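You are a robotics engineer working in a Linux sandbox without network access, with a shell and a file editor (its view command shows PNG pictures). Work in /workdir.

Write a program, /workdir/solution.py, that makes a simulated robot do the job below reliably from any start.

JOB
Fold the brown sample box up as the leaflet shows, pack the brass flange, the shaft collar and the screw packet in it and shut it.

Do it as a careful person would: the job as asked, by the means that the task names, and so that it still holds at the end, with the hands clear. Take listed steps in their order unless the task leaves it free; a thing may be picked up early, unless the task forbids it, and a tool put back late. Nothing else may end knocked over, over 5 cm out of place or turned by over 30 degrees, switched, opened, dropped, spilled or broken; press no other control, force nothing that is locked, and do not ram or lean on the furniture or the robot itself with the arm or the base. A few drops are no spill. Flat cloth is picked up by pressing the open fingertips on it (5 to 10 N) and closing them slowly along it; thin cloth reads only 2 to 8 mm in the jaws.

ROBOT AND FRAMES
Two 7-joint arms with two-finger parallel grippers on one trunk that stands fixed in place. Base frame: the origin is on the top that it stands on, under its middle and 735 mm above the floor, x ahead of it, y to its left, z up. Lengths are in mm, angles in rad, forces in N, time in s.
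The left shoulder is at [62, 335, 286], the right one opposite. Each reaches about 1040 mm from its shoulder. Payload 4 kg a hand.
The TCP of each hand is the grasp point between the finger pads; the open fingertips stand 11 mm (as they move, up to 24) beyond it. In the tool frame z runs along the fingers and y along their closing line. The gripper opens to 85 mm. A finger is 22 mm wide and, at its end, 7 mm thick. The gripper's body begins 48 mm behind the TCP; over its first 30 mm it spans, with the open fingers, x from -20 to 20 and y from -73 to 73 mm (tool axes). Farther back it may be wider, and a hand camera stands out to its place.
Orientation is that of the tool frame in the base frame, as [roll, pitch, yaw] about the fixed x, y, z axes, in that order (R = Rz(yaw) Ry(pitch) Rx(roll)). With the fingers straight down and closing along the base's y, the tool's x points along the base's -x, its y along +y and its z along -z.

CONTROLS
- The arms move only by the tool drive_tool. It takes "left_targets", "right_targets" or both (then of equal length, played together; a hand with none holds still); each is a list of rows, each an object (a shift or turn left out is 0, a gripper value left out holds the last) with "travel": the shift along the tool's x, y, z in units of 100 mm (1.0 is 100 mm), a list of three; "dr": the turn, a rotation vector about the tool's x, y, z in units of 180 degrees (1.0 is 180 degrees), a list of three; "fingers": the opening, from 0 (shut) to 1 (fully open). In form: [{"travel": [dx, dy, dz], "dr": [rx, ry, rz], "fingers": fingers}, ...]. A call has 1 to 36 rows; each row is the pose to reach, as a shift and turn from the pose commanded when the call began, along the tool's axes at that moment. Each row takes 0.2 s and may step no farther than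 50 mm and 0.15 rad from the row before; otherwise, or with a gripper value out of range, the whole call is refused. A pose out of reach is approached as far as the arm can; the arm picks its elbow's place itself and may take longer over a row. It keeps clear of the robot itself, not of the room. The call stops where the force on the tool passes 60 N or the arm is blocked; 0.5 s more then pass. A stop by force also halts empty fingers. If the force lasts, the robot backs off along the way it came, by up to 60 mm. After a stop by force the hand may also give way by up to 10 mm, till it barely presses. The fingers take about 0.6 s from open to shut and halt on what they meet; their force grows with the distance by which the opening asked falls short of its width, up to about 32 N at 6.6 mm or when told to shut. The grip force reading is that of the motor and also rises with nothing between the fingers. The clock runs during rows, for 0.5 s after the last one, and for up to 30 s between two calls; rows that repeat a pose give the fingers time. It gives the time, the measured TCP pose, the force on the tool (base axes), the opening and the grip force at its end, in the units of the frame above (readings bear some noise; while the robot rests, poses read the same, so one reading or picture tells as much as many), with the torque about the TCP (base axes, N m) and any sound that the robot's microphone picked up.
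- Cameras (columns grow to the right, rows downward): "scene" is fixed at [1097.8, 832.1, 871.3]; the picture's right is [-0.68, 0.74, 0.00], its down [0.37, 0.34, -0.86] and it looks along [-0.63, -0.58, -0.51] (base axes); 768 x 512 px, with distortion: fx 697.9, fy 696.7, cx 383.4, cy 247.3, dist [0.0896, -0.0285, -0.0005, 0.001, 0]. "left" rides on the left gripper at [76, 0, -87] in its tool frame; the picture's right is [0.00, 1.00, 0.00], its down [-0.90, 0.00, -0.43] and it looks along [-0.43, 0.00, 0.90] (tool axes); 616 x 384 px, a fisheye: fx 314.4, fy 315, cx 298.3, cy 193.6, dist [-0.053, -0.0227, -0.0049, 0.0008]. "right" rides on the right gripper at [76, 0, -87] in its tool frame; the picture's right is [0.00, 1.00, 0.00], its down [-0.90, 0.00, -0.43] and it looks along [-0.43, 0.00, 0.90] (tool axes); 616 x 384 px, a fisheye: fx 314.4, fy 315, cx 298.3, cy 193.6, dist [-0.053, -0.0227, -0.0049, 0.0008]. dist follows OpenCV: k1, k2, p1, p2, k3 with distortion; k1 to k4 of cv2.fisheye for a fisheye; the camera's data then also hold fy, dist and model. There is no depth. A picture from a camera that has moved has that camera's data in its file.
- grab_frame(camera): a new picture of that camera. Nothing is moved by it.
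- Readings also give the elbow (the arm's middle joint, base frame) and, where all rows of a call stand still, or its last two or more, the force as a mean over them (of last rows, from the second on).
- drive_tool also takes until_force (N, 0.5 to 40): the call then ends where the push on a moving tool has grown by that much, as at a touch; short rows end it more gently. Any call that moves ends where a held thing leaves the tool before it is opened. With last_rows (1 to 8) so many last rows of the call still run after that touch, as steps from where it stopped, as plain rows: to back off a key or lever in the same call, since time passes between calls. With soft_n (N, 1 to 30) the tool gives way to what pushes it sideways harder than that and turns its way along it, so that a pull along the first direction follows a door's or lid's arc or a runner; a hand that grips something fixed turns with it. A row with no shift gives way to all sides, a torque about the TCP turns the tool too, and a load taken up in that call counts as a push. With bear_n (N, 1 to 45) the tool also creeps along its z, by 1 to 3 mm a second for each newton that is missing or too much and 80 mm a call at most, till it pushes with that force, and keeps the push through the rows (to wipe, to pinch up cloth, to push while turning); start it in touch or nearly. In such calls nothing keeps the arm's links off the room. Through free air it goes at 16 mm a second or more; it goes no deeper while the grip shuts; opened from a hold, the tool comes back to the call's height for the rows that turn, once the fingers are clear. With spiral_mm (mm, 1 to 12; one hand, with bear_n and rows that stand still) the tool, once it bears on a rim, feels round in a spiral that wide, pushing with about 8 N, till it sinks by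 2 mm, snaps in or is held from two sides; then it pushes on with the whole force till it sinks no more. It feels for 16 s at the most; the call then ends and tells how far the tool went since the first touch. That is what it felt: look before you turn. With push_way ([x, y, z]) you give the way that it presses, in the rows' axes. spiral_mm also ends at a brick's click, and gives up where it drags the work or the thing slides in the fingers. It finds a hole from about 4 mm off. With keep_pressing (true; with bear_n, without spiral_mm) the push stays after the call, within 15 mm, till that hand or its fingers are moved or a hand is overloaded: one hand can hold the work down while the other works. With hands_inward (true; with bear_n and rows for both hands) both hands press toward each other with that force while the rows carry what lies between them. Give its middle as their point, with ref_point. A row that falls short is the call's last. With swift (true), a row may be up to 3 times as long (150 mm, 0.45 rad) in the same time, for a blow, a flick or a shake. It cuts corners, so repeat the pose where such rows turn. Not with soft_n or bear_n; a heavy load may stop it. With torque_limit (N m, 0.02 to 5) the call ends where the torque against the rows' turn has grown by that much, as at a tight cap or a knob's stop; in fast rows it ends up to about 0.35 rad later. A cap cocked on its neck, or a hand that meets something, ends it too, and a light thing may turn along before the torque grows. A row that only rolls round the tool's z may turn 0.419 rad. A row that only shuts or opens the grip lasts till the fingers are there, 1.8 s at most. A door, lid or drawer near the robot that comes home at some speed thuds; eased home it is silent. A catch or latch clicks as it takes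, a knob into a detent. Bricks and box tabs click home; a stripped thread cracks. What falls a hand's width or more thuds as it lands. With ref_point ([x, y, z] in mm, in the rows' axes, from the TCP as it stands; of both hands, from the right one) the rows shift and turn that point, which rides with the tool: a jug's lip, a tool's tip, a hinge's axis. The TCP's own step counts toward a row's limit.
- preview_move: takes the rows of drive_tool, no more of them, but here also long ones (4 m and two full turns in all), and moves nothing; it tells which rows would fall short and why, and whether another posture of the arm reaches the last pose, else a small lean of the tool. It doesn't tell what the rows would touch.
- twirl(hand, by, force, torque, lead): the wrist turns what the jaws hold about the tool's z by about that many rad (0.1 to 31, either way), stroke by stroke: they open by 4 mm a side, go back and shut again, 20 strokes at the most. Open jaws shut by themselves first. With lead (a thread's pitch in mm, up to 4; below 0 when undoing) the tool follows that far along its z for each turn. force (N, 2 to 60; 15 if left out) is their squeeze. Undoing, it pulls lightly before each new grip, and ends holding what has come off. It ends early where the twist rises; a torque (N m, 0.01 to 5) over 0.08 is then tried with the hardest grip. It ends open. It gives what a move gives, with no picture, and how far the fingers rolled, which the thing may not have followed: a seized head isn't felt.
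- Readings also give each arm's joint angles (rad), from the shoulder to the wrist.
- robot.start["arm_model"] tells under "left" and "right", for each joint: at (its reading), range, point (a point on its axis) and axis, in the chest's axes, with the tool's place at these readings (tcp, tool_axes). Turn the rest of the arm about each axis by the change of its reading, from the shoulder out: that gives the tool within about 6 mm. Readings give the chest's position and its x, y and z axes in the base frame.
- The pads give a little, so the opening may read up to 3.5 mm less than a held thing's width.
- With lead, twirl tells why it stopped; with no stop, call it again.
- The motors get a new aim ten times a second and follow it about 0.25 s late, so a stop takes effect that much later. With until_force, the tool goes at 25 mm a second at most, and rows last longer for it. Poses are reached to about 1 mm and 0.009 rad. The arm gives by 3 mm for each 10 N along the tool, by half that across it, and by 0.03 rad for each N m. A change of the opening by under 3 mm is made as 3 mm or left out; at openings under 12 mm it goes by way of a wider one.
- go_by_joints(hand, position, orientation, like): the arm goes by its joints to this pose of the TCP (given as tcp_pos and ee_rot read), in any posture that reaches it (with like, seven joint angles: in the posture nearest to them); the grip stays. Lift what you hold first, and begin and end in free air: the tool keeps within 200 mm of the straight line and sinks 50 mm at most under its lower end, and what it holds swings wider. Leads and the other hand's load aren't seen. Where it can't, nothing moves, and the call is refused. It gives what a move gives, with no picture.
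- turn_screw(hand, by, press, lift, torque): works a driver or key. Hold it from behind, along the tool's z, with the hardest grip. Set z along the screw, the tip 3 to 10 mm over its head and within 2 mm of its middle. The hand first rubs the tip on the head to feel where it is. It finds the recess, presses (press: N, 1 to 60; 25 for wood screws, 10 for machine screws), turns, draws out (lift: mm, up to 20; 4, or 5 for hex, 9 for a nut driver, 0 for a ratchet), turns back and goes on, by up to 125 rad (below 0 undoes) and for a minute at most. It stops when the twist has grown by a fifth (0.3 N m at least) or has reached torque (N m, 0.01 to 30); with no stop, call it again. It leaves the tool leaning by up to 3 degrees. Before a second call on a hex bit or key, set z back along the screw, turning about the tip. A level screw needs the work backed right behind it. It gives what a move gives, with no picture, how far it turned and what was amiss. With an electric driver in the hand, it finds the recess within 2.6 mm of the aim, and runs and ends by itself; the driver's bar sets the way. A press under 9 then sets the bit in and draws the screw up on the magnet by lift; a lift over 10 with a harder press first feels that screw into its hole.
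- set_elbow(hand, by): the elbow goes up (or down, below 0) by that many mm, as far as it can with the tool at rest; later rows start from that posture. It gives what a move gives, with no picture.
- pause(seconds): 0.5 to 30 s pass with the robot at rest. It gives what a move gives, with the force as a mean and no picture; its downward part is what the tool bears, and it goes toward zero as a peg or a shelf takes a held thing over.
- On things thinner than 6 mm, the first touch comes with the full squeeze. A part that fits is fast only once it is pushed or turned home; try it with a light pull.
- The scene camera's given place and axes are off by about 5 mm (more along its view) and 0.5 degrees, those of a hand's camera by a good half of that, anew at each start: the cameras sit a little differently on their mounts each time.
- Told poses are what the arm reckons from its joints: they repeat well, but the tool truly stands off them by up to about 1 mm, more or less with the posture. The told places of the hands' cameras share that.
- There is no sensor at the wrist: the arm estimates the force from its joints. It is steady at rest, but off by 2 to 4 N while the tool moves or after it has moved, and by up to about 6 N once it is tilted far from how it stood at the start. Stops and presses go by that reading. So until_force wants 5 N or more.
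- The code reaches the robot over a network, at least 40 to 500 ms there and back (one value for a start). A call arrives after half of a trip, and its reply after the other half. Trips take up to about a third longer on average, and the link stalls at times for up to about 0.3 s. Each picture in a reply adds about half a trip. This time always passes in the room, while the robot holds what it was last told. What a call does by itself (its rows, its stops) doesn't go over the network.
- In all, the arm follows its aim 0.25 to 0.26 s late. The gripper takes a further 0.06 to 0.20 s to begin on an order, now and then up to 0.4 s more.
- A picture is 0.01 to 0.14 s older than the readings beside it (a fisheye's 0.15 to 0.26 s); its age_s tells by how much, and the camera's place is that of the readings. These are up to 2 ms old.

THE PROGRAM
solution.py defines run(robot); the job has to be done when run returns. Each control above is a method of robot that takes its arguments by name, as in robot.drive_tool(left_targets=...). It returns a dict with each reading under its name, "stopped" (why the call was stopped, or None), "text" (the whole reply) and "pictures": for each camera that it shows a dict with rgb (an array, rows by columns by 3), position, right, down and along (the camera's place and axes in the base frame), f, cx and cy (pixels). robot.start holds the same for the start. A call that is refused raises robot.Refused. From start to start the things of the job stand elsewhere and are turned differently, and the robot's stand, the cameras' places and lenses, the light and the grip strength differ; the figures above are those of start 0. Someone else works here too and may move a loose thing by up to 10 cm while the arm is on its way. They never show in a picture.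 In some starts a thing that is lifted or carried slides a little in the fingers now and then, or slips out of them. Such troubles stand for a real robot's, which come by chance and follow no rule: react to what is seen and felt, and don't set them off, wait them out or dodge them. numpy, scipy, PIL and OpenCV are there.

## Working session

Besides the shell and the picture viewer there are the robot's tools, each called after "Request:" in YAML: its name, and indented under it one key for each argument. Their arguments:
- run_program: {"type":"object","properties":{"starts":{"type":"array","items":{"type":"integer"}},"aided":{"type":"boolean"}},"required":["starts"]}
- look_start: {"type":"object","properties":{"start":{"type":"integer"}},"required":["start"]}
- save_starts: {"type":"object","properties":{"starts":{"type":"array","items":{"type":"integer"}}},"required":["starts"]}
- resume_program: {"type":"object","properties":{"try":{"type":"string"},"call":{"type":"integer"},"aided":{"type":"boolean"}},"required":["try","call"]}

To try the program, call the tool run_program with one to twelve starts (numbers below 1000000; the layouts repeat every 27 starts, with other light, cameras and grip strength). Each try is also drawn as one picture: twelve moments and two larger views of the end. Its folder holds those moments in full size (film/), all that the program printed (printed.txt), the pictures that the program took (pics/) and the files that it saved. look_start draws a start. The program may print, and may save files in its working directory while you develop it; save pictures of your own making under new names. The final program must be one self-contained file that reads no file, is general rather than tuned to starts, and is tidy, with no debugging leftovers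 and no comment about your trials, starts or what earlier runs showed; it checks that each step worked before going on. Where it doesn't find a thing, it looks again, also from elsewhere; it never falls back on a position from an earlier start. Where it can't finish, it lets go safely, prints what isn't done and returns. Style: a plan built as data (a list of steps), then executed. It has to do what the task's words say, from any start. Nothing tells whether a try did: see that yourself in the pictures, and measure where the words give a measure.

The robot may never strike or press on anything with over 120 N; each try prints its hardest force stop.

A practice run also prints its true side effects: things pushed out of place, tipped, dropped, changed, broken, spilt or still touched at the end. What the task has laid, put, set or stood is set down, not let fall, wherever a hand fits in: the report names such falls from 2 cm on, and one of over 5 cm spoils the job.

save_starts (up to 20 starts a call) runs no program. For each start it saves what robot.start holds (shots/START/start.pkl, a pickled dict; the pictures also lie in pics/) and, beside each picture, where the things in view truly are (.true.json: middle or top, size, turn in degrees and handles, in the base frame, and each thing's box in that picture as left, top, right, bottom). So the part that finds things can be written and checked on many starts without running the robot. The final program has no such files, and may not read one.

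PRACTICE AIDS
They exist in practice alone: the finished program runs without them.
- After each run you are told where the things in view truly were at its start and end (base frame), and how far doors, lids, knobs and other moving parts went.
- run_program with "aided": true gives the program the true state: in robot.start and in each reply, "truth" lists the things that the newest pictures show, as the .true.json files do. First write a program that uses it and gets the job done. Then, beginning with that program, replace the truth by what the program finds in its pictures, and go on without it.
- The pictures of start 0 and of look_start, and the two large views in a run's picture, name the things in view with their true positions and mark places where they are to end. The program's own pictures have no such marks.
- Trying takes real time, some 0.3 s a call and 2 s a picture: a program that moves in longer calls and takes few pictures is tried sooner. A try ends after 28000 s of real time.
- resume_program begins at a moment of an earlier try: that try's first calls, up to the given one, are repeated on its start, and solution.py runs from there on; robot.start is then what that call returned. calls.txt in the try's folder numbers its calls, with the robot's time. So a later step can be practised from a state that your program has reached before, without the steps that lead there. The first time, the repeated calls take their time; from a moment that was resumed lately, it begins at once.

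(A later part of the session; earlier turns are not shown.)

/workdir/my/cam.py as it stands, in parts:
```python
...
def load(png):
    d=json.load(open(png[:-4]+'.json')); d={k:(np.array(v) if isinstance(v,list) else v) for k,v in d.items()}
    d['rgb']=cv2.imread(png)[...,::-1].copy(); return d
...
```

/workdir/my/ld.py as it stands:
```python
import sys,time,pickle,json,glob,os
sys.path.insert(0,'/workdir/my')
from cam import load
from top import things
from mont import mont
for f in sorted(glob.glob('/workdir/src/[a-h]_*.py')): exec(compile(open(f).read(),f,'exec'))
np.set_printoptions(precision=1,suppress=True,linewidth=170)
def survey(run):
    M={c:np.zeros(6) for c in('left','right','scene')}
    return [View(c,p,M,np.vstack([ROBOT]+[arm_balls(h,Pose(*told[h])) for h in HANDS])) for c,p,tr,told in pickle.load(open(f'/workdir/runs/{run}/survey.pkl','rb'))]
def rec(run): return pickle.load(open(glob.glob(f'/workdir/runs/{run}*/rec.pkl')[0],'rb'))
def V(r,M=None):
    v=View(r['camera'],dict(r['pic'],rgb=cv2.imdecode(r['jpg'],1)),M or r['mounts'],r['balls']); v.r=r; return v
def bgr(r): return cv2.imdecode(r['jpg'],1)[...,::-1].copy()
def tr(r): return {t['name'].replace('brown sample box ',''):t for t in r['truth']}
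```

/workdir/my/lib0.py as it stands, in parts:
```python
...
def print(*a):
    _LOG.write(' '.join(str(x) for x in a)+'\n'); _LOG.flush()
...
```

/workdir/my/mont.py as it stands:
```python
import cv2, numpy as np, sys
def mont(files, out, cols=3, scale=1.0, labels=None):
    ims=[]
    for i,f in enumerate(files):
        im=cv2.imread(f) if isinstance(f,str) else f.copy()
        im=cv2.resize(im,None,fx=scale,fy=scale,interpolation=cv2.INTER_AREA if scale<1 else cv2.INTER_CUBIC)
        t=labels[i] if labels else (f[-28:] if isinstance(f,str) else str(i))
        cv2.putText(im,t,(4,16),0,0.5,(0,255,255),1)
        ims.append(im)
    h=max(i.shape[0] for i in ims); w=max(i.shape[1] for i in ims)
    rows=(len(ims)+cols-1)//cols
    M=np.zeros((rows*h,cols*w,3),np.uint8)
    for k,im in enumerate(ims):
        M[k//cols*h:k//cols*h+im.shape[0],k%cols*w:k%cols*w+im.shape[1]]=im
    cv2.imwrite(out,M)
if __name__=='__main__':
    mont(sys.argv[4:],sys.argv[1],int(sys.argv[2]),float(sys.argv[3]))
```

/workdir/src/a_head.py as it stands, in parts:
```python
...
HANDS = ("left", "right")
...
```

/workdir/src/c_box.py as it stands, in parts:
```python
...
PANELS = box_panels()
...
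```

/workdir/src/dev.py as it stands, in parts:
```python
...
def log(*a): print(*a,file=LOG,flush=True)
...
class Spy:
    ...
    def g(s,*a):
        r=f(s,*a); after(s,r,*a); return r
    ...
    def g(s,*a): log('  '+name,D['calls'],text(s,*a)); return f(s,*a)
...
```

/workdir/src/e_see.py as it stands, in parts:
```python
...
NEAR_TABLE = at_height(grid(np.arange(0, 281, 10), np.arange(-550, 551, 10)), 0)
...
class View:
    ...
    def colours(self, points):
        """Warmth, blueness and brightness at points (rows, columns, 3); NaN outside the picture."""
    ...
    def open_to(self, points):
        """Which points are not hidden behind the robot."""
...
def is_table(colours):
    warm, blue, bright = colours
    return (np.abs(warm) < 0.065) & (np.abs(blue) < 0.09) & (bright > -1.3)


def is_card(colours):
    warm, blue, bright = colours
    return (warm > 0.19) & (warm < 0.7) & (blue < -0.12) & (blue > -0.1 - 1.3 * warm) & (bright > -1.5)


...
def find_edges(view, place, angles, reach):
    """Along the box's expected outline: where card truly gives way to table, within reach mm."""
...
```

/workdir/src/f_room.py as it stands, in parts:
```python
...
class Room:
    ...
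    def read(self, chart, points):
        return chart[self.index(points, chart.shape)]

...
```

```bash
cd /workdir; cat > my/t15.py <<'E'
import sys; A=sys.argv[1:]; sys.argv=sys.argv[:1]
exec(open('/workdir/my/ld.py').read())
R=rec(A[0]); ims=[]
for a in A[1:]:
    r=R[int(a)]; v=V(r); im=bgr(r); c=np.moveaxis(v.colour,-1,0); m=im.copy(); m[is_table(c)]=(0,160,0); m[is_card(c)]=(0,100,220)
    if r['place'] is not None:
        e=find_edges(v,r['place'],r['angles'],4); names=list(PANELS); from collections import Counter
        print(a,r['camera'],len(e.panel),len(e.missed),dict(Counter(names[i] for i in e.missed)))
    ims.append(np.hstack([im,m]))
cv2.imwrite('/workdir/my/a.png',cv2.resize(np.vstack(ims),None,fx=.75,fy=.75))
E
python3 my/t15.py 064_start22 20 21 24
```

```text
20 left 0 65 {'front wall': 5, 'inner wall': 7, 'lid': 2, 'lid flap': 6, 'right front ear': 1, 'right tab': 2, 'left side': 7, 'left front ear': 14, 'left back ear': 7, 'left lid wing': 11, 'left tab': 3}
21 right 146 1 {'lid': 1}
24 left 0 65 {'front wall': 6, 'inner wall': 6, 'back wall': 1, 'lid': 2, 'lid flap': 6, 'right front ear': 1, 'right tab': 2, 'left side': 7, 'left front ear': 14, 'left back ear': 7, 'left lid wing': 10, 'left tab': 3}
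```

View /workdir/my/a.png

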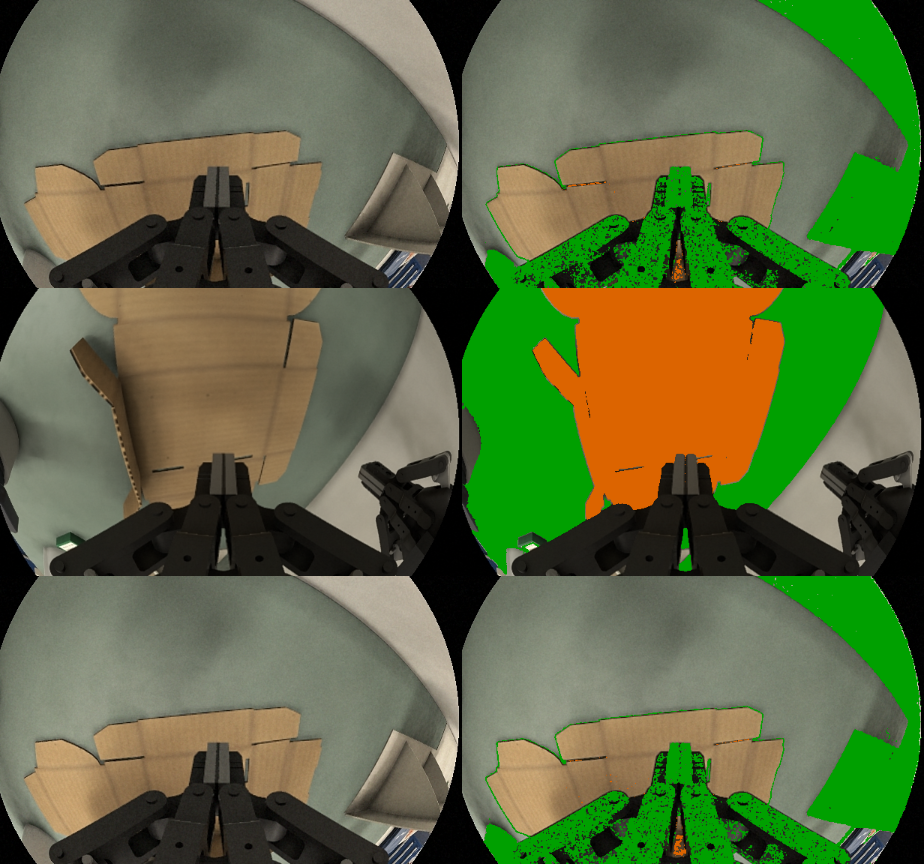

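```bash
cd /workdir; cat > my/t16.py <<'E'
import sys; sys.argv=sys.argv[:1]
exec(open('/workdir/my/ld.py').read())
for d in sorted(glob.glob('/workdir/runs/0[456]*/rec.pkl')):
    R=pickle.load(open(d,'rb'))
    if len(R)<20: continue
    out=[]
    for cam in HANDS:
        rows=[]
        for r in R:
            if r['camera']!=cam: continue
            im=cv2.imdecode(r['jpg'],1); L=np.log(cv2.GaussianBlur(im.astype('f4'),(0,0),1.5)+4)[::4,::4].reshape(-1,3); w,b=L[:,0]-L[:,1],L[:,2]-L[:,1]
            ok=(L[:,1]>4)&(w<0.05)&(w+b<-0.08)&(w>-0.25)
            if ok.sum()>500: rows.append((np.median(w[ok]),np.median(b[ok]),np.median(L[ok,1])))
        rows=np.array(rows); lo,hi=rows.min(0),rows.max(0)
        out.append(' '.join(f'{a:.2f}..{b:.2f}' for a,b in zip(lo,hi)))
    print(d.split('/')[-2],len(R),' | '.join(out))
E
python3 my/t16.py
```

```text
048_start24 113 -0.08..-0.06 -0.08..-0.07 4.69..5.10 | -0.07..-0.06 -0.07..-0.06 4.76..5.11
051_start24 30 -0.07..-0.06 -0.08..-0.07 4.78..5.14 | -0.07..-0.06 -0.07..-0.06 4.77..5.08
052_start24 51 -0.07..-0.06 -0.08..-0.07 4.76..5.15 | -0.07..-0.06 -0.07..-0.06 4.78..5.04
053_start0 41 -0.13..0.03 -0.12..-0.05 4.74..5.03 | -0.13..0.02 -0.12..-0.05 4.74..5.09
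053_start1 29 -0.03..-0.03 -0.08..-0.08 5.01..5.34 | -0.06..-0.06 -0.08..-0.07 5.10..5.31
053_start24 28 -0.08..-0.06 -0.08..-0.07 4.72..5.03 | -0.07..-0.06 -0.07..-0.06 4.88..5.07
053_start3 27 -0.09..-0.08 -0.07..-0.07 4.90..5.14 | -0.03..-0.02 -0.11..-0.10 4.94..5.14
053_start5 31 -0.08..-0.07 -0.05..-0.04 4.97..5.23 | -0.11..-0.09 -0.03..-0.02 5.05..5.26
053_start9 29 -0.08..-0.07 -0.09..-0.09 4.92..5.14 | -0.13..0.02 -0.15..-0.07 4.80..5.07Traceback (most recent call last):
  File "/workdir/my/t16.py", line 14, in <module>
    rows=np.array(rows); lo,hi=rows.min(0),rows.max(0)
                               ~~~~~~~~^^^
    return umr_minimum(a, axis, None, out, keepdims, initial, where)
ValueError: zero-size array to reduction operation minimum which has no identity
```

```bash
cd /workdir; cat > my/t16.py <<'E'
import sys; sys.argv=sys.argv[:1]
exec(open('/workdir/my/ld.py').read())
for d in sorted(glob.glob('/workdir/runs/0[456]*/rec.pkl')):
    R=pickle.load(open(d,'rb'))
    if len(R)<8 or ('start24' in d and '064' not in d): continue
    out=[]
    for cam in HANDS:
        rows=[]
        for r in R:
            if r['camera']!=cam: continue
            v=V(r); im=cv2.imdecode(r['jpg'],1); L=np.log(cv2.GaussianBlur(im.astype('f4'),(0,0),1.5)+4); v.colour=np.dstack([L[...,0]-L[...,1],L[...,2]-L[...,1],L[...,1]])
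            w,b,l=v.colours(NEAR_TABLE)[:,v.open_to(NEAR_TABLE)]; g=w+b; ok=(l>4.2)&(w<0.12)
            if ok.sum()>200:
                ok&=g<np.percentile(g[ok],15)+0.04; rows.append((np.median(w[ok]),np.median(b[ok]),np.median(l[ok])))
        if rows:
            rows=np.array(rows); lo,hi=rows.min(0),rows.max(0); out.append(' '.join(f'{a:.2f}..{b:.2f}' for a,b in zip(lo,hi)))
    print(d.split('/')[-2][:3]+d.split('/')[-2][9:].rjust(3),len(R),' | '.join(out))
E
python3 my/t16.py
```

```text
053  0 41 -0.13..-0.13 -0.06..-0.04 4.78..5.13 | -0.14..-0.13 -0.06..-0.05 4.86..5.23
053  1 29 -0.04..-0.03 -0.09..-0.08 4.95..5.34 | -0.07..-0.06 -0.08..-0.07 5.15..5.34
053  3 27 -0.09..-0.08 -0.08..-0.06 4.92..5.12 | -0.03..-0.02 -0.11..-0.10 4.92..5.16
053  5 31 -0.08..-0.07 -0.05..-0.04 4.99..5.23 | -0.11..-0.10 -0.03..-0.02 4.98..5.27
053  9 29 -0.08..-0.07 -0.09..-0.08 4.98..5.18 | -0.14..-0.13 -0.07..-0.06 4.84..5.17
064 13 74 -0.07..-0.05 -0.18..-0.15 4.84..5.12 | -0.08..-0.07 -0.13..-0.10 4.86..5.31
064  2 32 -0.03..-0.03 -0.12..-0.11 4.92..5.18 | -0.07..-0.05 -0.12..-0.10 4.99..5.24
064 22 27 -0.06..-0.05 -0.14..-0.12 4.78..5.10 | -0.08..-0.05 -0.15..-0.14 4.83..4.99
064 23 111 -0.12..-0.10 -0.03..-0.01 4.99..5.34 | -0.08..-0.08 -0.04..-0.03 4.84..5.32
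064 24 121 -0.08..-0.06 -0.08..-0.07 4.71..5.02 | -0.08..-0.06 -0.07..-0.06 4.73..5.17
064  7 116 -0.09..-0.08 -0.11..-0.09 4.94..5.37 | -0.07..-0.06 -0.12..-0.10 4.95..5.47
```

```bash
cd /workdir; ls; wc -l src/*; cat my/mk.sh; nproc
```

```text
my
pics
runs
shots
solution.py
src
start0
  114 src/a_head.py
  110 src/b_arm.py
   78 src/c_box.py
  224 src/d_folds.py
  135 src/dev.py
  278 src/e_see.py
  266 src/f_room.py
  147 src/g_plan.py
  403 src/h_job.py
   22 src/i_run.py
   12 src/s1.py
    6 src/x1.py
 1795 total
cd /workdir/src; cat [a-i]_*.py $1 > ../solution.py
2
```

```bash
cd /workdir/src; cat a_head.py b_arm.py c_box.py d_folds.py
```

```text
"""Fold the brown sample box, pack the flange, the collar and the screw packet, and shut it.

Lengths are in mm, angles in degrees. The box frame has its origin under the middle of the box's
floor, x toward one side wall and y toward the lid. Every fold is written down as hand strokes in
that frame; the box is then placed where both arms can make these strokes.
"""
import re
from collections import namedtuple
from itertools import product, takewhile

import cv2
import numpy as np
from scipy import ndimage, sparse
from scipy.optimize import least_squares
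from scipy.sparse.csgraph import dijkstra
from scipy.spatial.transform import Rotation

HANDS = ("left", "right")
OTHER = {"left": "right", "right": "left"}
SIDE = {"left": 1, "right": -1}
UP = np.array([0.0, 0.0, 1.0])


class Trouble(Exception):
    """Something did not go as meant; the step may be tried again."""


# ---------------------------------------------------------------------------------- geometry

Pose = namedtuple("Pose", "p R gap")  # TCP, tool axes, opening of the fingers


def sin(deg):
    return np.sin(np.radians(deg))


def cos(deg):
    return np.cos(np.radians(deg))


def wrap(deg):
    return (deg + 180) % 360 - 180


def heading(deg):
    return np.stack([cos(deg), sin(deg), np.zeros_like(deg, float)], -1)


def azimuth(v):
    return np.degrees(np.arctan2(v[..., 1], v[..., 0]))


def dot(a, b):
    return np.einsum("...i,...i->...", a, b)


def norm(v):
    return np.sqrt(dot(v, v))


def turn(vector):
    """Rotation matrix of a rotation vector in degrees."""
    return Rotation.from_rotvec(np.radians(vector)).as_matrix()


def placed(points, place):
    """Box-frame points (n, 3) in the base frame, for one place (x, y, yaw) or an array of them."""
    place = np.asarray(place, float)
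    yaw = place[..., 2]
    axes = np.stack([heading(yaw), heading(yaw + 90), UP + 0 * place, place * (1, 1, 0)], -2)
    return np.c_[points, np.ones(len(points))] @ axes


def at_height(points, z):
    return np.concatenate([points[..., :2], np.full(points.shape[:-1] + (1,), float(z))], -1)


def carried(pose, place):
    """A box-frame pose in the base frame."""
    return Pose(placed([pose.p], place)[0], turn(UP * place[2]) @ pose.R, pose.gap)


def aim(camera, toward=0.0, lean=0.0):
    """Tool axes with the fingers down, the camera to one side and the wrist leaning to another."""
    upright = np.column_stack([heading(camera), heading(camera - 90), -UP])
    return turn(heading(toward + 90) * lean) @ upright


def finger_reach(gap):
    """How far the fingertips stand beyond the TCP."""
    return 24 - 13 * (gap / 85) ** 2.2


def tip(x, y, z, R, edge=(0, 0), gap=0.0):
    """The pose that puts a point of the fingertips' end plane (edge: its tool x, y) at x, y, z."""
    return Pose(np.array([x, y, z], float) - R @ [edge[0], edge[1], finger_reach(gap)], R, gap)


def raised(pose, by):
    return pose._replace(p=pose.p + UP * by)


def tip_of(pose):
    return pose.p + pose.R[:, 2] * finger_reach(pose.gap)


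def mirrored(pose):
    flip = np.diag([-1.0, 1, 1])
    return Pose(flip @ pose.p, flip @ pose.R @ np.diag([1.0, -1, 1]), pose.gap)


def grid(*axes):
    return np.stack(np.meshgrid(*axes, indexing="ij"), -1).astype(float)


# -------------------------------------------------------------------------------------- arms

SHOULDER = {"left": np.array([60.0, 330, 286]), "right": np.array([60.0, -330, 286])}
UPPER_ARM, FOREARM, WRIST_TO_TCP, LINK = 421.0, 314.0, 309.5, 52.0
NEAREST_WRIST, FARTHEST_WRIST, MOST_ROLL = 252.0, 700.0, 155.0
OVERHEAD = 320.0  # a hand this high passes over everything on the table


def wrist_of(pose):
    return pose.p - WRIST_TO_TCP * pose.R[:, 2]


def forearm_of(hand, wrist):
    """Direction from the raised elbow to the wrist, and the elbow's axis."""
    span = wrist - SHOULDER[hand]
    length = norm(span)
    bend = np.arccos(np.clip((FOREARM**2 + length**2 - UPPER_ARM**2) / (2 * FOREARM * length), -1, 1))
    slope = (np.arcsin(span[..., 2] / length) - bend)[..., None]
    return np.cos(slope) * heading(azimuth(span)) + np.sin(slope) * UP, heading(azimuth(span) + 90)


def least_radius(wrist_height):
    """How far out a wrist this high must be for the upper arm to lean forward."""
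    under_elbow = SHOULDER["left"][2] + UPPER_ARM - 3 - wrist_height
    return 46 + np.sqrt(np.maximum(FOREARM**2 - under_elbow**2, 0))


def reach_margin(hand, wrist, camera, fingers):
    """How far (about in mm) the arm stays from its limits; camera, fingers: the tool's x and z."""
    span = wrist - SHOULDER[hand]
    length = norm(span)
    along, axis = forearm_of(hand, wrist)
    outward = np.cross(along, axis)
    straight = camera - (dot(camera, along) / (1 + dot(fingers, along)))[..., None] * (along + fingers)
    twist = np.degrees(np.arctan2(dot(straight, axis), dot(straight, outward)))
    bend = np.degrees(np.arccos(np.clip(dot(fingers, along), -1, 1)))
    swivel = np.degrees(np.arctan2(-dot(fingers, axis), np.abs(dot(fingers, outward))))
    roll = np.maximum(np.abs(twist), np.abs(twist - swivel * np.minimum(1, bend / 20)))
    return np.min([length - NEAREST_WRIST, FARTHEST_WRIST - length, MOST_ROLL - roll, 108 - bend,
                   160 - np.abs(azimuth(span)), norm(span[..., :2]) - least_radius(wrist[..., 2]) + 15], 0)


def hand_balls(pose):
    """Balls (x, y, z, radius) that cover the hand up to the wrist."""
    half, end = pose.gap / 2, finger_reach(pose.gap)
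    balls = [(0, 0, -62, 26), (0, 0, -105, 39), (0, 0, -150, 41), (0, 0, -200, 41), (0, 0, -250, 44),
             (0, 0, -WRIST_TO_TCP, 58), (-40, 0, -101, 23), (80, 0, -101, 26), (48, 0, -112, 15)]
    for s in (-1, 1):
        balls += [(0, s * (half + 3), end - 8, 10), (0, s * (half + 4), end - 25, 12),
                  (0, s * (half + 13), end - 46, 20), (0, s * (41 + half / 4), -50, 24),
                  (57, s * 22, -153, 26)]
    balls = np.array(balls, float)
    balls[:, :3] = pose.p + balls[:, :3] @ pose.R.T
    return balls


def arm_balls(hand, pose):
    wrist = wrist_of(pose)
    elbow = wrist - FOREARM * forearm_of(hand, wrist)[0]
    links = np.r_[np.linspace(wrist, elbow, 7)[1:], np.linspace(elbow, SHOULDER[hand], 8)[1:-1]]
    return np.r_[hand_balls(pose), np.c_[links, np.full(len(links), LINK)]]


def ball_gap(a, b):
    return (norm(a[:, None, :3] - b[:, :3]) - a[:, None, 3] - b[:, 3]).min()


def posture(hand, pose):
    """A pose as the wrist's x and y from the shoulder, the TCP's z, the roll and two leans."""
    span = wrist_of(pose) - SHOULDER[hand]
    tilt = np.cross(-UP, pose.R[:, 2])
    tilt *= np.degrees(np.arccos(np.clip(-pose.R[2, 2], -1, 1))) / max(norm(tilt), 1e-9)
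    camera = azimuth((turn(-tilt) @ pose.R)[:, 0])
    return np.r_[span[:2], pose.p[2], wrap(camera - azimuth(span)), (turn(-UP * camera) @ tilt)[:2]]


def posed(hand, numbers, gap, radius=280):
    """The pose of a posture, with the wrist kept at least radius off the shoulder."""
    R = turn(UP * (azimuth(numbers) + numbers[3])) @ turn([*numbers[4:], 0]) @ aim(0)
    radius = max(norm(numbers[:2]), radius, least_radius(numbers[2] - WRIST_TO_TCP * R[2, 2]))
    wrist = SHOULDER[hand] + radius * heading(azimuth(numbers))
    return Pose(at_height(wrist + WRIST_TO_TCP * R[:, 2], numbers[2]), R, gap)


def glide(hand, start, goal):
    """Poses from start to goal that keep the wrist off the shoulder and never wind it up."""
    a, b = posture(hand, start), posture(hand, goal)
    swing, radius = azimuth(b) - azimuth(a), min(norm(a[:2]), norm(b[:2]), 280)
    length = max(norm((b - a)[:3]) + abs(swing), 5.6 * (abs(swing + b[3] - a[3]) + norm((b - a)[4:])))
    return [posed(hand, row, goal.gap, radius) for row in np.linspace(a, b, int(length / 42) + 2)[1:-1]] + [goal]


def over_the_top(hand, start, goal):
    a, b = (posed(hand, posture(hand, raised(pose, OVERHEAD + 5 - pose.p[2])), goal.gap) for pose in (start, goal))
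    return glide(hand, start, a) + glide(hand, a, b) + glide(hand, b, goal)


def upright(hand, bearing, z, roll, radius=0):
    """A pose with open fingers pointing down, at this bearing from the shoulder."""
    radius = max(radius, least_radius(z + WRIST_TO_TCP))
    return Pose(at_height(SHOULDER[hand] + radius * heading(bearing), z), aim(bearing + roll), 85.0)


def bearing_of(hand, pose):
    return azimuth(wrist_of(pose) - SHOULDER[hand])


def roll_of(hand, pose):
    return wrap(azimuth(pose.R[:, 0]) - bearing_of(hand, pose))

# ----------------------------------------------------------------------------------- the box

Panel = namedtuple("Panel", "parent hinge out outline")  # out: the way it lies from its crease


def strip(y0, y1, half0, half1):
    return [(-half0, y0), (half0, y0), (half1, y1), (-half1, y1)]


def box_panels():
    panels = {
        "floor": Panel(None, (0, 0), 0, strip(-61.5, 61.5, 76.5, 76.5)),
        "front wall": Panel("floor", (0, -61.5), -90, strip(-61.5, -106.5, 76.5, 76.5)),
        "wall top": Panel("front wall", (0, -106.5), -90, strip(-106.5, -113, 74, 74)),
        "inner wall": Panel("wall top", (0, -113), -90, strip(-113, -157, 73, 72)),
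        "back wall": Panel("floor", (0, 61.5), 90, strip(61.5, 106.5, 76.5, 76.5)),
        "lid": Panel("back wall", (0, 106.5), 90, strip(106.5, 219.5, 72.5, 72.5)),
        "lid flap": Panel("lid", (0, 219.5), 90, strip(219.5, 257, 66.5, 56)),
    }
    paired = {
        "side": Panel("floor", (76.5, 0), 0, [(76.5, -58.5), (121, -58.5), (121, 58.5), (76.5, 58.5)]),
        "front ear": Panel("side", (99, -58.5), -90,
                           [(79.5, -58.5), (119.5, -58.5), (119.5, -99), (109.5, -117), (79.5, -117)]),
        "back ear": Panel("side", (99, 58.5), 90,
                          [(79.5, 58.5), (119.5, 58.5), (119.5, 93), (109.5, 111), (79.5, 111)]),
        "lid wing": Panel("lid", (72.5, 176), 0, [(72.5, 113), (80, 115), (92, 126), (102, 140),
                                                  (109, 154), (109, 198), (72.5, 213)]),
        "tab": Panel("inner wall", (41, -157), -90, [(25, -157), (58, -157), (58, -160), (25, -160)]),
    }
    for (side, s), (name, p) in product((("right ", 1), ("left ", -1)), paired.items()):
        panels[side + name] = Panel(side + p.parent if p.parent in paired else p.parent,
                                    (s * p.hinge[0], p.hinge[1]), p.out if s > 0 else 180 - p.out,
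                                    [(s * x, y) for x, y in p.outline])
    return panels


PANELS = box_panels()
CARD = 3.0


def panel_frames(angles):
    """For each panel, the matrix (3, 4) that takes its flat points to their folded places."""
    frames = {}
    for name, panel in PANELS.items():
        own = np.eye(4)
        if angles.get(name):
            pivot = np.array([*panel.hinge, CARD / 2])
            own[:3, :3] = turn(heading(panel.out - 90) * angles[name])
            own[:3, 3] = pivot - own[:3, :3] @ pivot
        frames[name] = frames[panel.parent] @ own if panel.parent else own[:3]
    return frames


def part_way(old, new, part):
    return {name: old.get(name, 0) + (angle - old.get(name, 0)) * part for name, angle in new.items()}


def rim(name, spacing, z):
    """Points round a flat panel (homogeneous), and the directions of the edges they lie on."""
    corners = np.array(PANELS[name].outline, float)
    points, ways = [], []
    for a, b in zip(corners, np.roll(corners, -1, 0)):
        count = int(norm(b - a) / spacing + 0.5)
        points += [[*(a + (b - a) * (i + 0.5) / count), z, 1] for i in range(count)]
        ways += [[*(b - a) / norm(b - a), 0, 0]] * count
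    return np.reshape(points, (-1, 4)), np.reshape(ways, (-1, 4))


def slab(name):
    return np.array([(x, y, z, 1) for x, y in PANELS[name].outline for z in (0, CARD)])


def box_points(angles, spacing=28):
    """A sparse cloud over the edges of all panels, in the box frame."""
    return np.vstack([np.r_[slab(name)[::2], rim(name, spacing, 0)[0]] @ frame.T
                      for name, frame in panel_frames(angles).items()])


# --------------------------------------------------------------------------------- the folds

# role: "hold" or "work"; press: N that the hand keeps bearing down with; dwell: s of rest after it
Stroke = namedtuple("Stroke", "role poses step press dwell", defaults=(46.0, 0, 0))
# ways: alternative lists of strokes; angles: what creases rest at afterwards; least: what will do
Fold = namedtuple("Fold", "name ways angles least")
# how far a holding fingertip must stay from the wall that its hand leans over, by the camera's side
WALL_ROOM = {90: 64, -90: 64, 180: 42}


def swung(hinge, out, angle, radius, off):
    """The point of a panel at this angle that lies radius from the crease and off its middle."""
    along, up = radius * cos(angle) - off * sin(angle), radius * sin(angle) + off * cos(angle)
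    return np.array([*hinge, CARD / 2]) + along * heading(out) + up * UP


def poses_of(way, role):
    return [pose for stroke in way if stroke.role == role for pose in stroke.poses]


def flipped(way):
    return [stroke._replace(poses=[mirrored(pose) for pose in stroke.poses]) for stroke in way]


def usable(ways):
    """Those ways in which the working hand stays off the holding one."""
    def apart(way):
        holder = next(hand_balls(stroke.poses[-1]) for stroke in way if stroke.press)
        return all(ball_gap(holder, hand_balls(pose)) > 0 for pose in poses_of(way, "work"))

    return [way for way in ways if apart(way)]


def corner_drop(R):
    """How far the lowest corner of the shut fingertips lies under their middle."""
    return 11 * abs(R[2, 0]) + 7 * abs(R[2, 1])


def held(x, y, z, R, work, edge=(0, 0), force=30):
    """The working strokes, with the other hand pressing the box down at x, y, z meanwhile."""
    near = tip(x, y, z + 5 + corner_drop(R), R, edge)
    return [Stroke("hold", [raised(near, by) for by in (88, 50, 22, 8, 2, 0)], press=force), *work,
            Stroke("hold", [raised(near, 10), raised(near, 88)])]


def landing(at, hover=100):
    """Down to the table, ever more slowly; at(z) gives the pose."""
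    return Stroke("work", [at(z) for z in (hover, 40, 12, 4, 1.5, -0.7)])


def crease_ways(hinge, out, length, peak, dwell, across, aside):
    """Catch a flat panel by its edge, roll it up and over to peak, so that it rests upright.

    The holding hand keeps off a wall that stands across mm from the crease; where it turns its
    broad side to that, it stands aside of the working one. Both hands may lean along the crease.
    """
    radius, ways = length - 6.5, []
    for tilt, camera in product((0, 13, -13), (90, -90, 180)):
        lean = turn(heading(out) * tilt)
        R = lean @ aim(out)

        def at(angle, radius, off):
            return tip(*swung(hinge, out, angle, radius, off) + UP * 7 * abs(sin(tilt)), R, (-11, 0))

        work = [landing(lambda z: at(0, length + 8, z - CARD / 2)),
                Stroke("work", [at(0, radius, -2.2)], step=3),
                Stroke("work", [at(a, radius, -2) for a in range(6, 91, 6)]),
                Stroke("work", [at(a, radius - 2, -1.5) for a in np.linspace(103, peak, 6)], dwell=dwell),
                Stroke("work", [at(a, radius - 2, -1.5) for a in np.linspace(peak - 12, 62, 7)]
                       + [at(0, radius, 65), at(0, radius, 100)])]
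        spot = np.array([*hinge, CARD]) - (across - WALL_ROOM[camera]) * heading(out)
        spot += aside * sin(camera) * heading(out + 90)
        ways.append(held(*spot, lean @ aim(out + camera, out + 180, 17), work))
    return usable(ways)


def ear_ways(end):
    """Sweep an ear of the right side inward, then squeeze it against that side; end: its y sign."""
    ways = []
    for camera, holder_camera, tilt in product((-90, 90), (180, 90, -90), (0, 13, -13)):
        R = aim(camera)

        def at(x, y, z, gap):
            return tip(x + gap / 2, end * y, z, R, gap=gap)

        def swept(angle):
            along, across = heading(angle + 90)[:2], heading(angle)[:2]
            corners = np.array([(0, 11), (0, -11), (-7, 11), (-7, -11), (-13, 8), (-13, -8)])
            depth = -corners @ across
            touch = np.average(corners, 0, np.exp(depth - depth.max()))
            x, y = ((76.5, 58.5) + (44 - max(0, angle - 60) / 10 - touch @ along) * along
                    + (CARD / 2 + depth.max()) * across)
            return at(x, y, np.interp(angle, (-10, 20), (5, 9)), 51 * np.clip((angle - 30) / 60, 0, 1))

        work = [Stroke("work", [at(140, 86, z, 0) for z in (100, 60, 30, 12, 6)] + [swept(-40), swept(-25)]),
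                Stroke("work", [swept(angle) for angle in (-15, -10, -5, 0, 5, 10, 15, *range(20, 131, 10))]),
                Stroke("work", [at(66, 34.5, 10, 12)] * 4),
                Stroke("work", [at(58, 34.5, 10, 20)] * 2 + [at(55, 34.5, z, 20) for z in (30, 45, 60, 100)])]
        holder = turn(heading(0) * tilt) @ aim(holder_camera, 180, 17)
        ways.append(held(WALL_ROOM[holder_camera] - 76.5, 0, CARD, holder, work, force=15))
    return usable(ways)


def front_held(work, cameras):
    return usable([held(WALL_ROOM[camera] - 76.5, 26, CARD, aim(camera, 170, 18), work) for camera in cameras])


def front_wall_ways():
    """Roll the inner wall up by its edge, pinch it and draw the front wall upright by it."""
    def edge(angle, radius, off=-2.2):
        return tip(*swung((42, -110), -90, angle, radius, off), aim(-90), (-11, 0))

    def pinch(y, z, gap):
        return tip(35, y + gap / 2, z, aim(0), gap=gap)

    def drawn(angle, gap=0):
        return pinch(-61 - 45 * cos(angle) - gap / 2, 24.5 + 45 * sin(angle), gap)

    work = [landing(lambda z: edge(0, 57, z - CARD / 2)),
            Stroke("work", [edge(0, 47)], step=3),
            Stroke("work", [edge(a, max(43, 47 - a / 5)) for a in range(7, 71, 7)]),
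            Stroke("work", [edge(70, 66), edge(0, 50, 80), pinch(-166, 75, 60), pinch(-166, 20, 60),
                            pinch(-166, 8, 60)]),
            Stroke("work", [pinch(-150, 14, 55), pinch(-138, 22, 48), pinch(-124, 30, 36),
                            pinch(-110, 34, 22)] + [pinch(-107, 34, 0)] * 3),
            Stroke("work", [drawn(a) for a in (20, 30, 40, 50, 60, 70, 80, 90, 93)], dwell=20),
            Stroke("work", [drawn(a) for a in (90, 80, 70, 60)] + [drawn(60, 20)] * 3
                   + [pinch(-100, 125, 30)])]
    ways = front_held(work, (90, -90, 180))
    return ways + [flipped(way) for way in ways]


def inner_wall_ways():
    """Push the inner wall over and down and close the fingers on both walls.

    The other hand then presses on top, while the fingers work the tabs to and fro over their slots.
    """
    def at(y, z, gap, lean=0):
        """y, z: the inner fingertip."""
        return tip(50, y, z, aim(0, -90, lean), (0, -gap / 2), gap)

    def pinch(gap, z=9):
        return [at(gap / 2 - 58.5, z, gap)] * 3

    over = [[(-125, 125, 0, 25)] + [(y, 64, 0, 25) for y in (-120, -100, -82, -64, -47)],
            [(-47, 64, gap, 25) for gap in (14, 28, 42, 48)],
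            [(-45, 60, 45, 28), (-39, 55, 37, 30), (-32, 51, 32, 25)],
            [(-31, 46, 32, 22), (-32, 40, 29.5, 14)],
            [(-35, 33, 26, 6), (-40, 27, 21, 0)]]
    work = [Stroke("work", [at(*row) for row in part]) for part in over]
    work += [Stroke("work", [at(-46, 23, 15), at(-53, 21, 7), *pinch(0, 21)]),
             Stroke("work", [at(-47, 21, 18)] * 2 + [at(-47, 9, 18)]),
             Stroke("work", pinch(0))]
    feeling = [Stroke("work", pinch(13) * 2),
               Stroke("work", [at(y, 9, 16) for y in np.linspace(-50, -57, 14)]),
               *[Stroke("work", pinch(gap)) for gap in (0, 12, 0, 14)]]
    ways = []
    for way in front_held(work, (90, -90)):
        R = turn(heading(90) * -6) @ way[0].poses[0].R
        top = [tip(-48, -58, z, R) for z in (90, 62, 56, 53)]
        ways.append([*way, Stroke("hold", top, press=45), *feeling,
                     Stroke("work", [*pinch(26), *pinch(26, 100)]), Stroke("hold", [raised(top[0], 10)])])
    return ways + [flipped(way) for way in ways]


def lid_ways():
    """Crease the lid, push the back wall up and lower the lid, while the other hand tucks the flap in.

    The flap is left short of square, so that it springs against the front wall and holds the lid.
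    """
    holder = turn(heading(90) * -10) @ aim(-90, -90, 8)

    def edge(angle, radius, off=-2):
        return tip(*swung((10, 106.5), 90, angle, radius, off), aim(-90, 90, np.clip(angle, 0, 8)), (11, 0))

    def behind(y, z):
        """Leaning so far aside that the camera passes the flap."""
        return tip(56, y, z, aim(-90, 0, 21), (11, 0))

    def on_top(y, z):
        return tip(30, y, z, aim(-90, 0, 15), (11, 0))

    def front(y, z):
        return tip(-32, y, z, holder, (-11, 0))

    raising = [landing(lambda z: edge(0, np.interp(z, (0, 12), (121, 135)), z - CARD / 2)),
               Stroke("work", [edge(0, 114), edge(1.5, 111.5)]
                      + [edge(a, 111) for a in (4, 8, 14, *range(20, 91, 10), 97)], dwell=10),
               Stroke("work", [edge(a, 111.5) for a in (85, 70, 55, 45)] + [behind(215, 70), behind(215, 8)]),
               Stroke("work", [behind(170, 8), behind(140, 11), behind(120, 14), behind(109, 14)]
                      + [behind(58 + 45 * cos(a), 14 + 45 * sin(a)) for a in range(10, 71, 10)]
                      + [behind(65, 57), behind(60, 57)], dwell=10),
               Stroke("work", [behind(62, 72), on_top(35, 102), on_top(5, 124)])]
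    shutting = [Stroke("hold", [front(-53, 58), front(-75, 100)]),
                Stroke("hold", [front(-100, 64)]),
                Stroke("work", [on_top(2, 102), on_top(1, 90), on_top(0, 82), on_top(0, 78)]),
                Stroke("hold", [front(-80, 62), front(-62, 55), front(-48, 53)], step=7),
                Stroke("work", [on_top(-2, 72), on_top(-4, 64)]),
                Stroke("hold", [front(-75, 58), front(-85, 100)]),
                Stroke("work", [on_top(-8, 56), on_top(-10, 51), on_top(-10, 48.5)], dwell=20),
                Stroke("work", [on_top(-10, 54), on_top(-10, 64), on_top(-10, 170)])]
    way = held(-32, -53, 48, holder, raising, (-11, 0))[:-1] + shutting
    return [way, flipped(way)]


def both_sides(name, ways, angles, least):
    return [Fold(side + name, own_ways, {side + part: angle for part, angle in angles.items()}, {side + name: least})
            for side, own_ways in (("right ", ways), ("left ", [flipped(way) for way in ways]))]


FOLDS = [
    *both_sides("side", crease_ways((76.5, 0), 0, 44.5, 161, 25, 153, 44),
                {"side": 92, "front ear": -28, "back ear": -28}, 87),
    *both_sides("front ear", ear_ways(-1), {"front ear": 89}, 70),
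    *both_sides("back ear", ear_ways(1), {"back ear": 89}, 70),
    Fold("front wall", front_wall_ways(), {"front wall": 51, "wall top": 15, "inner wall": 12}, {"front wall": 35}),
    Fold("inner wall", inner_wall_ways(), {"front wall": 90, "wall top": 92, "inner wall": 88},
         {"front wall": 84, "inner wall": 75}),
    *both_sides("lid wing", crease_ways((72.5, 172), 0, 36.5, 171, 1, 153, 40), {"lid wing": 94}, 86),
    Fold("lid flap", crease_ways((0, 219.5), 90, 37.5, 140, 0, 160, 0), {"lid flap": 69}, {"lid flap": 58}),
    Fold("lid", lid_ways(), {"back wall": 87, "lid": 93, "lid flap": 86}, {"back wall": 80, "lid": 84}),
]
TRAY_FOLDS = 8  # these make the open tray; the others shut it
```

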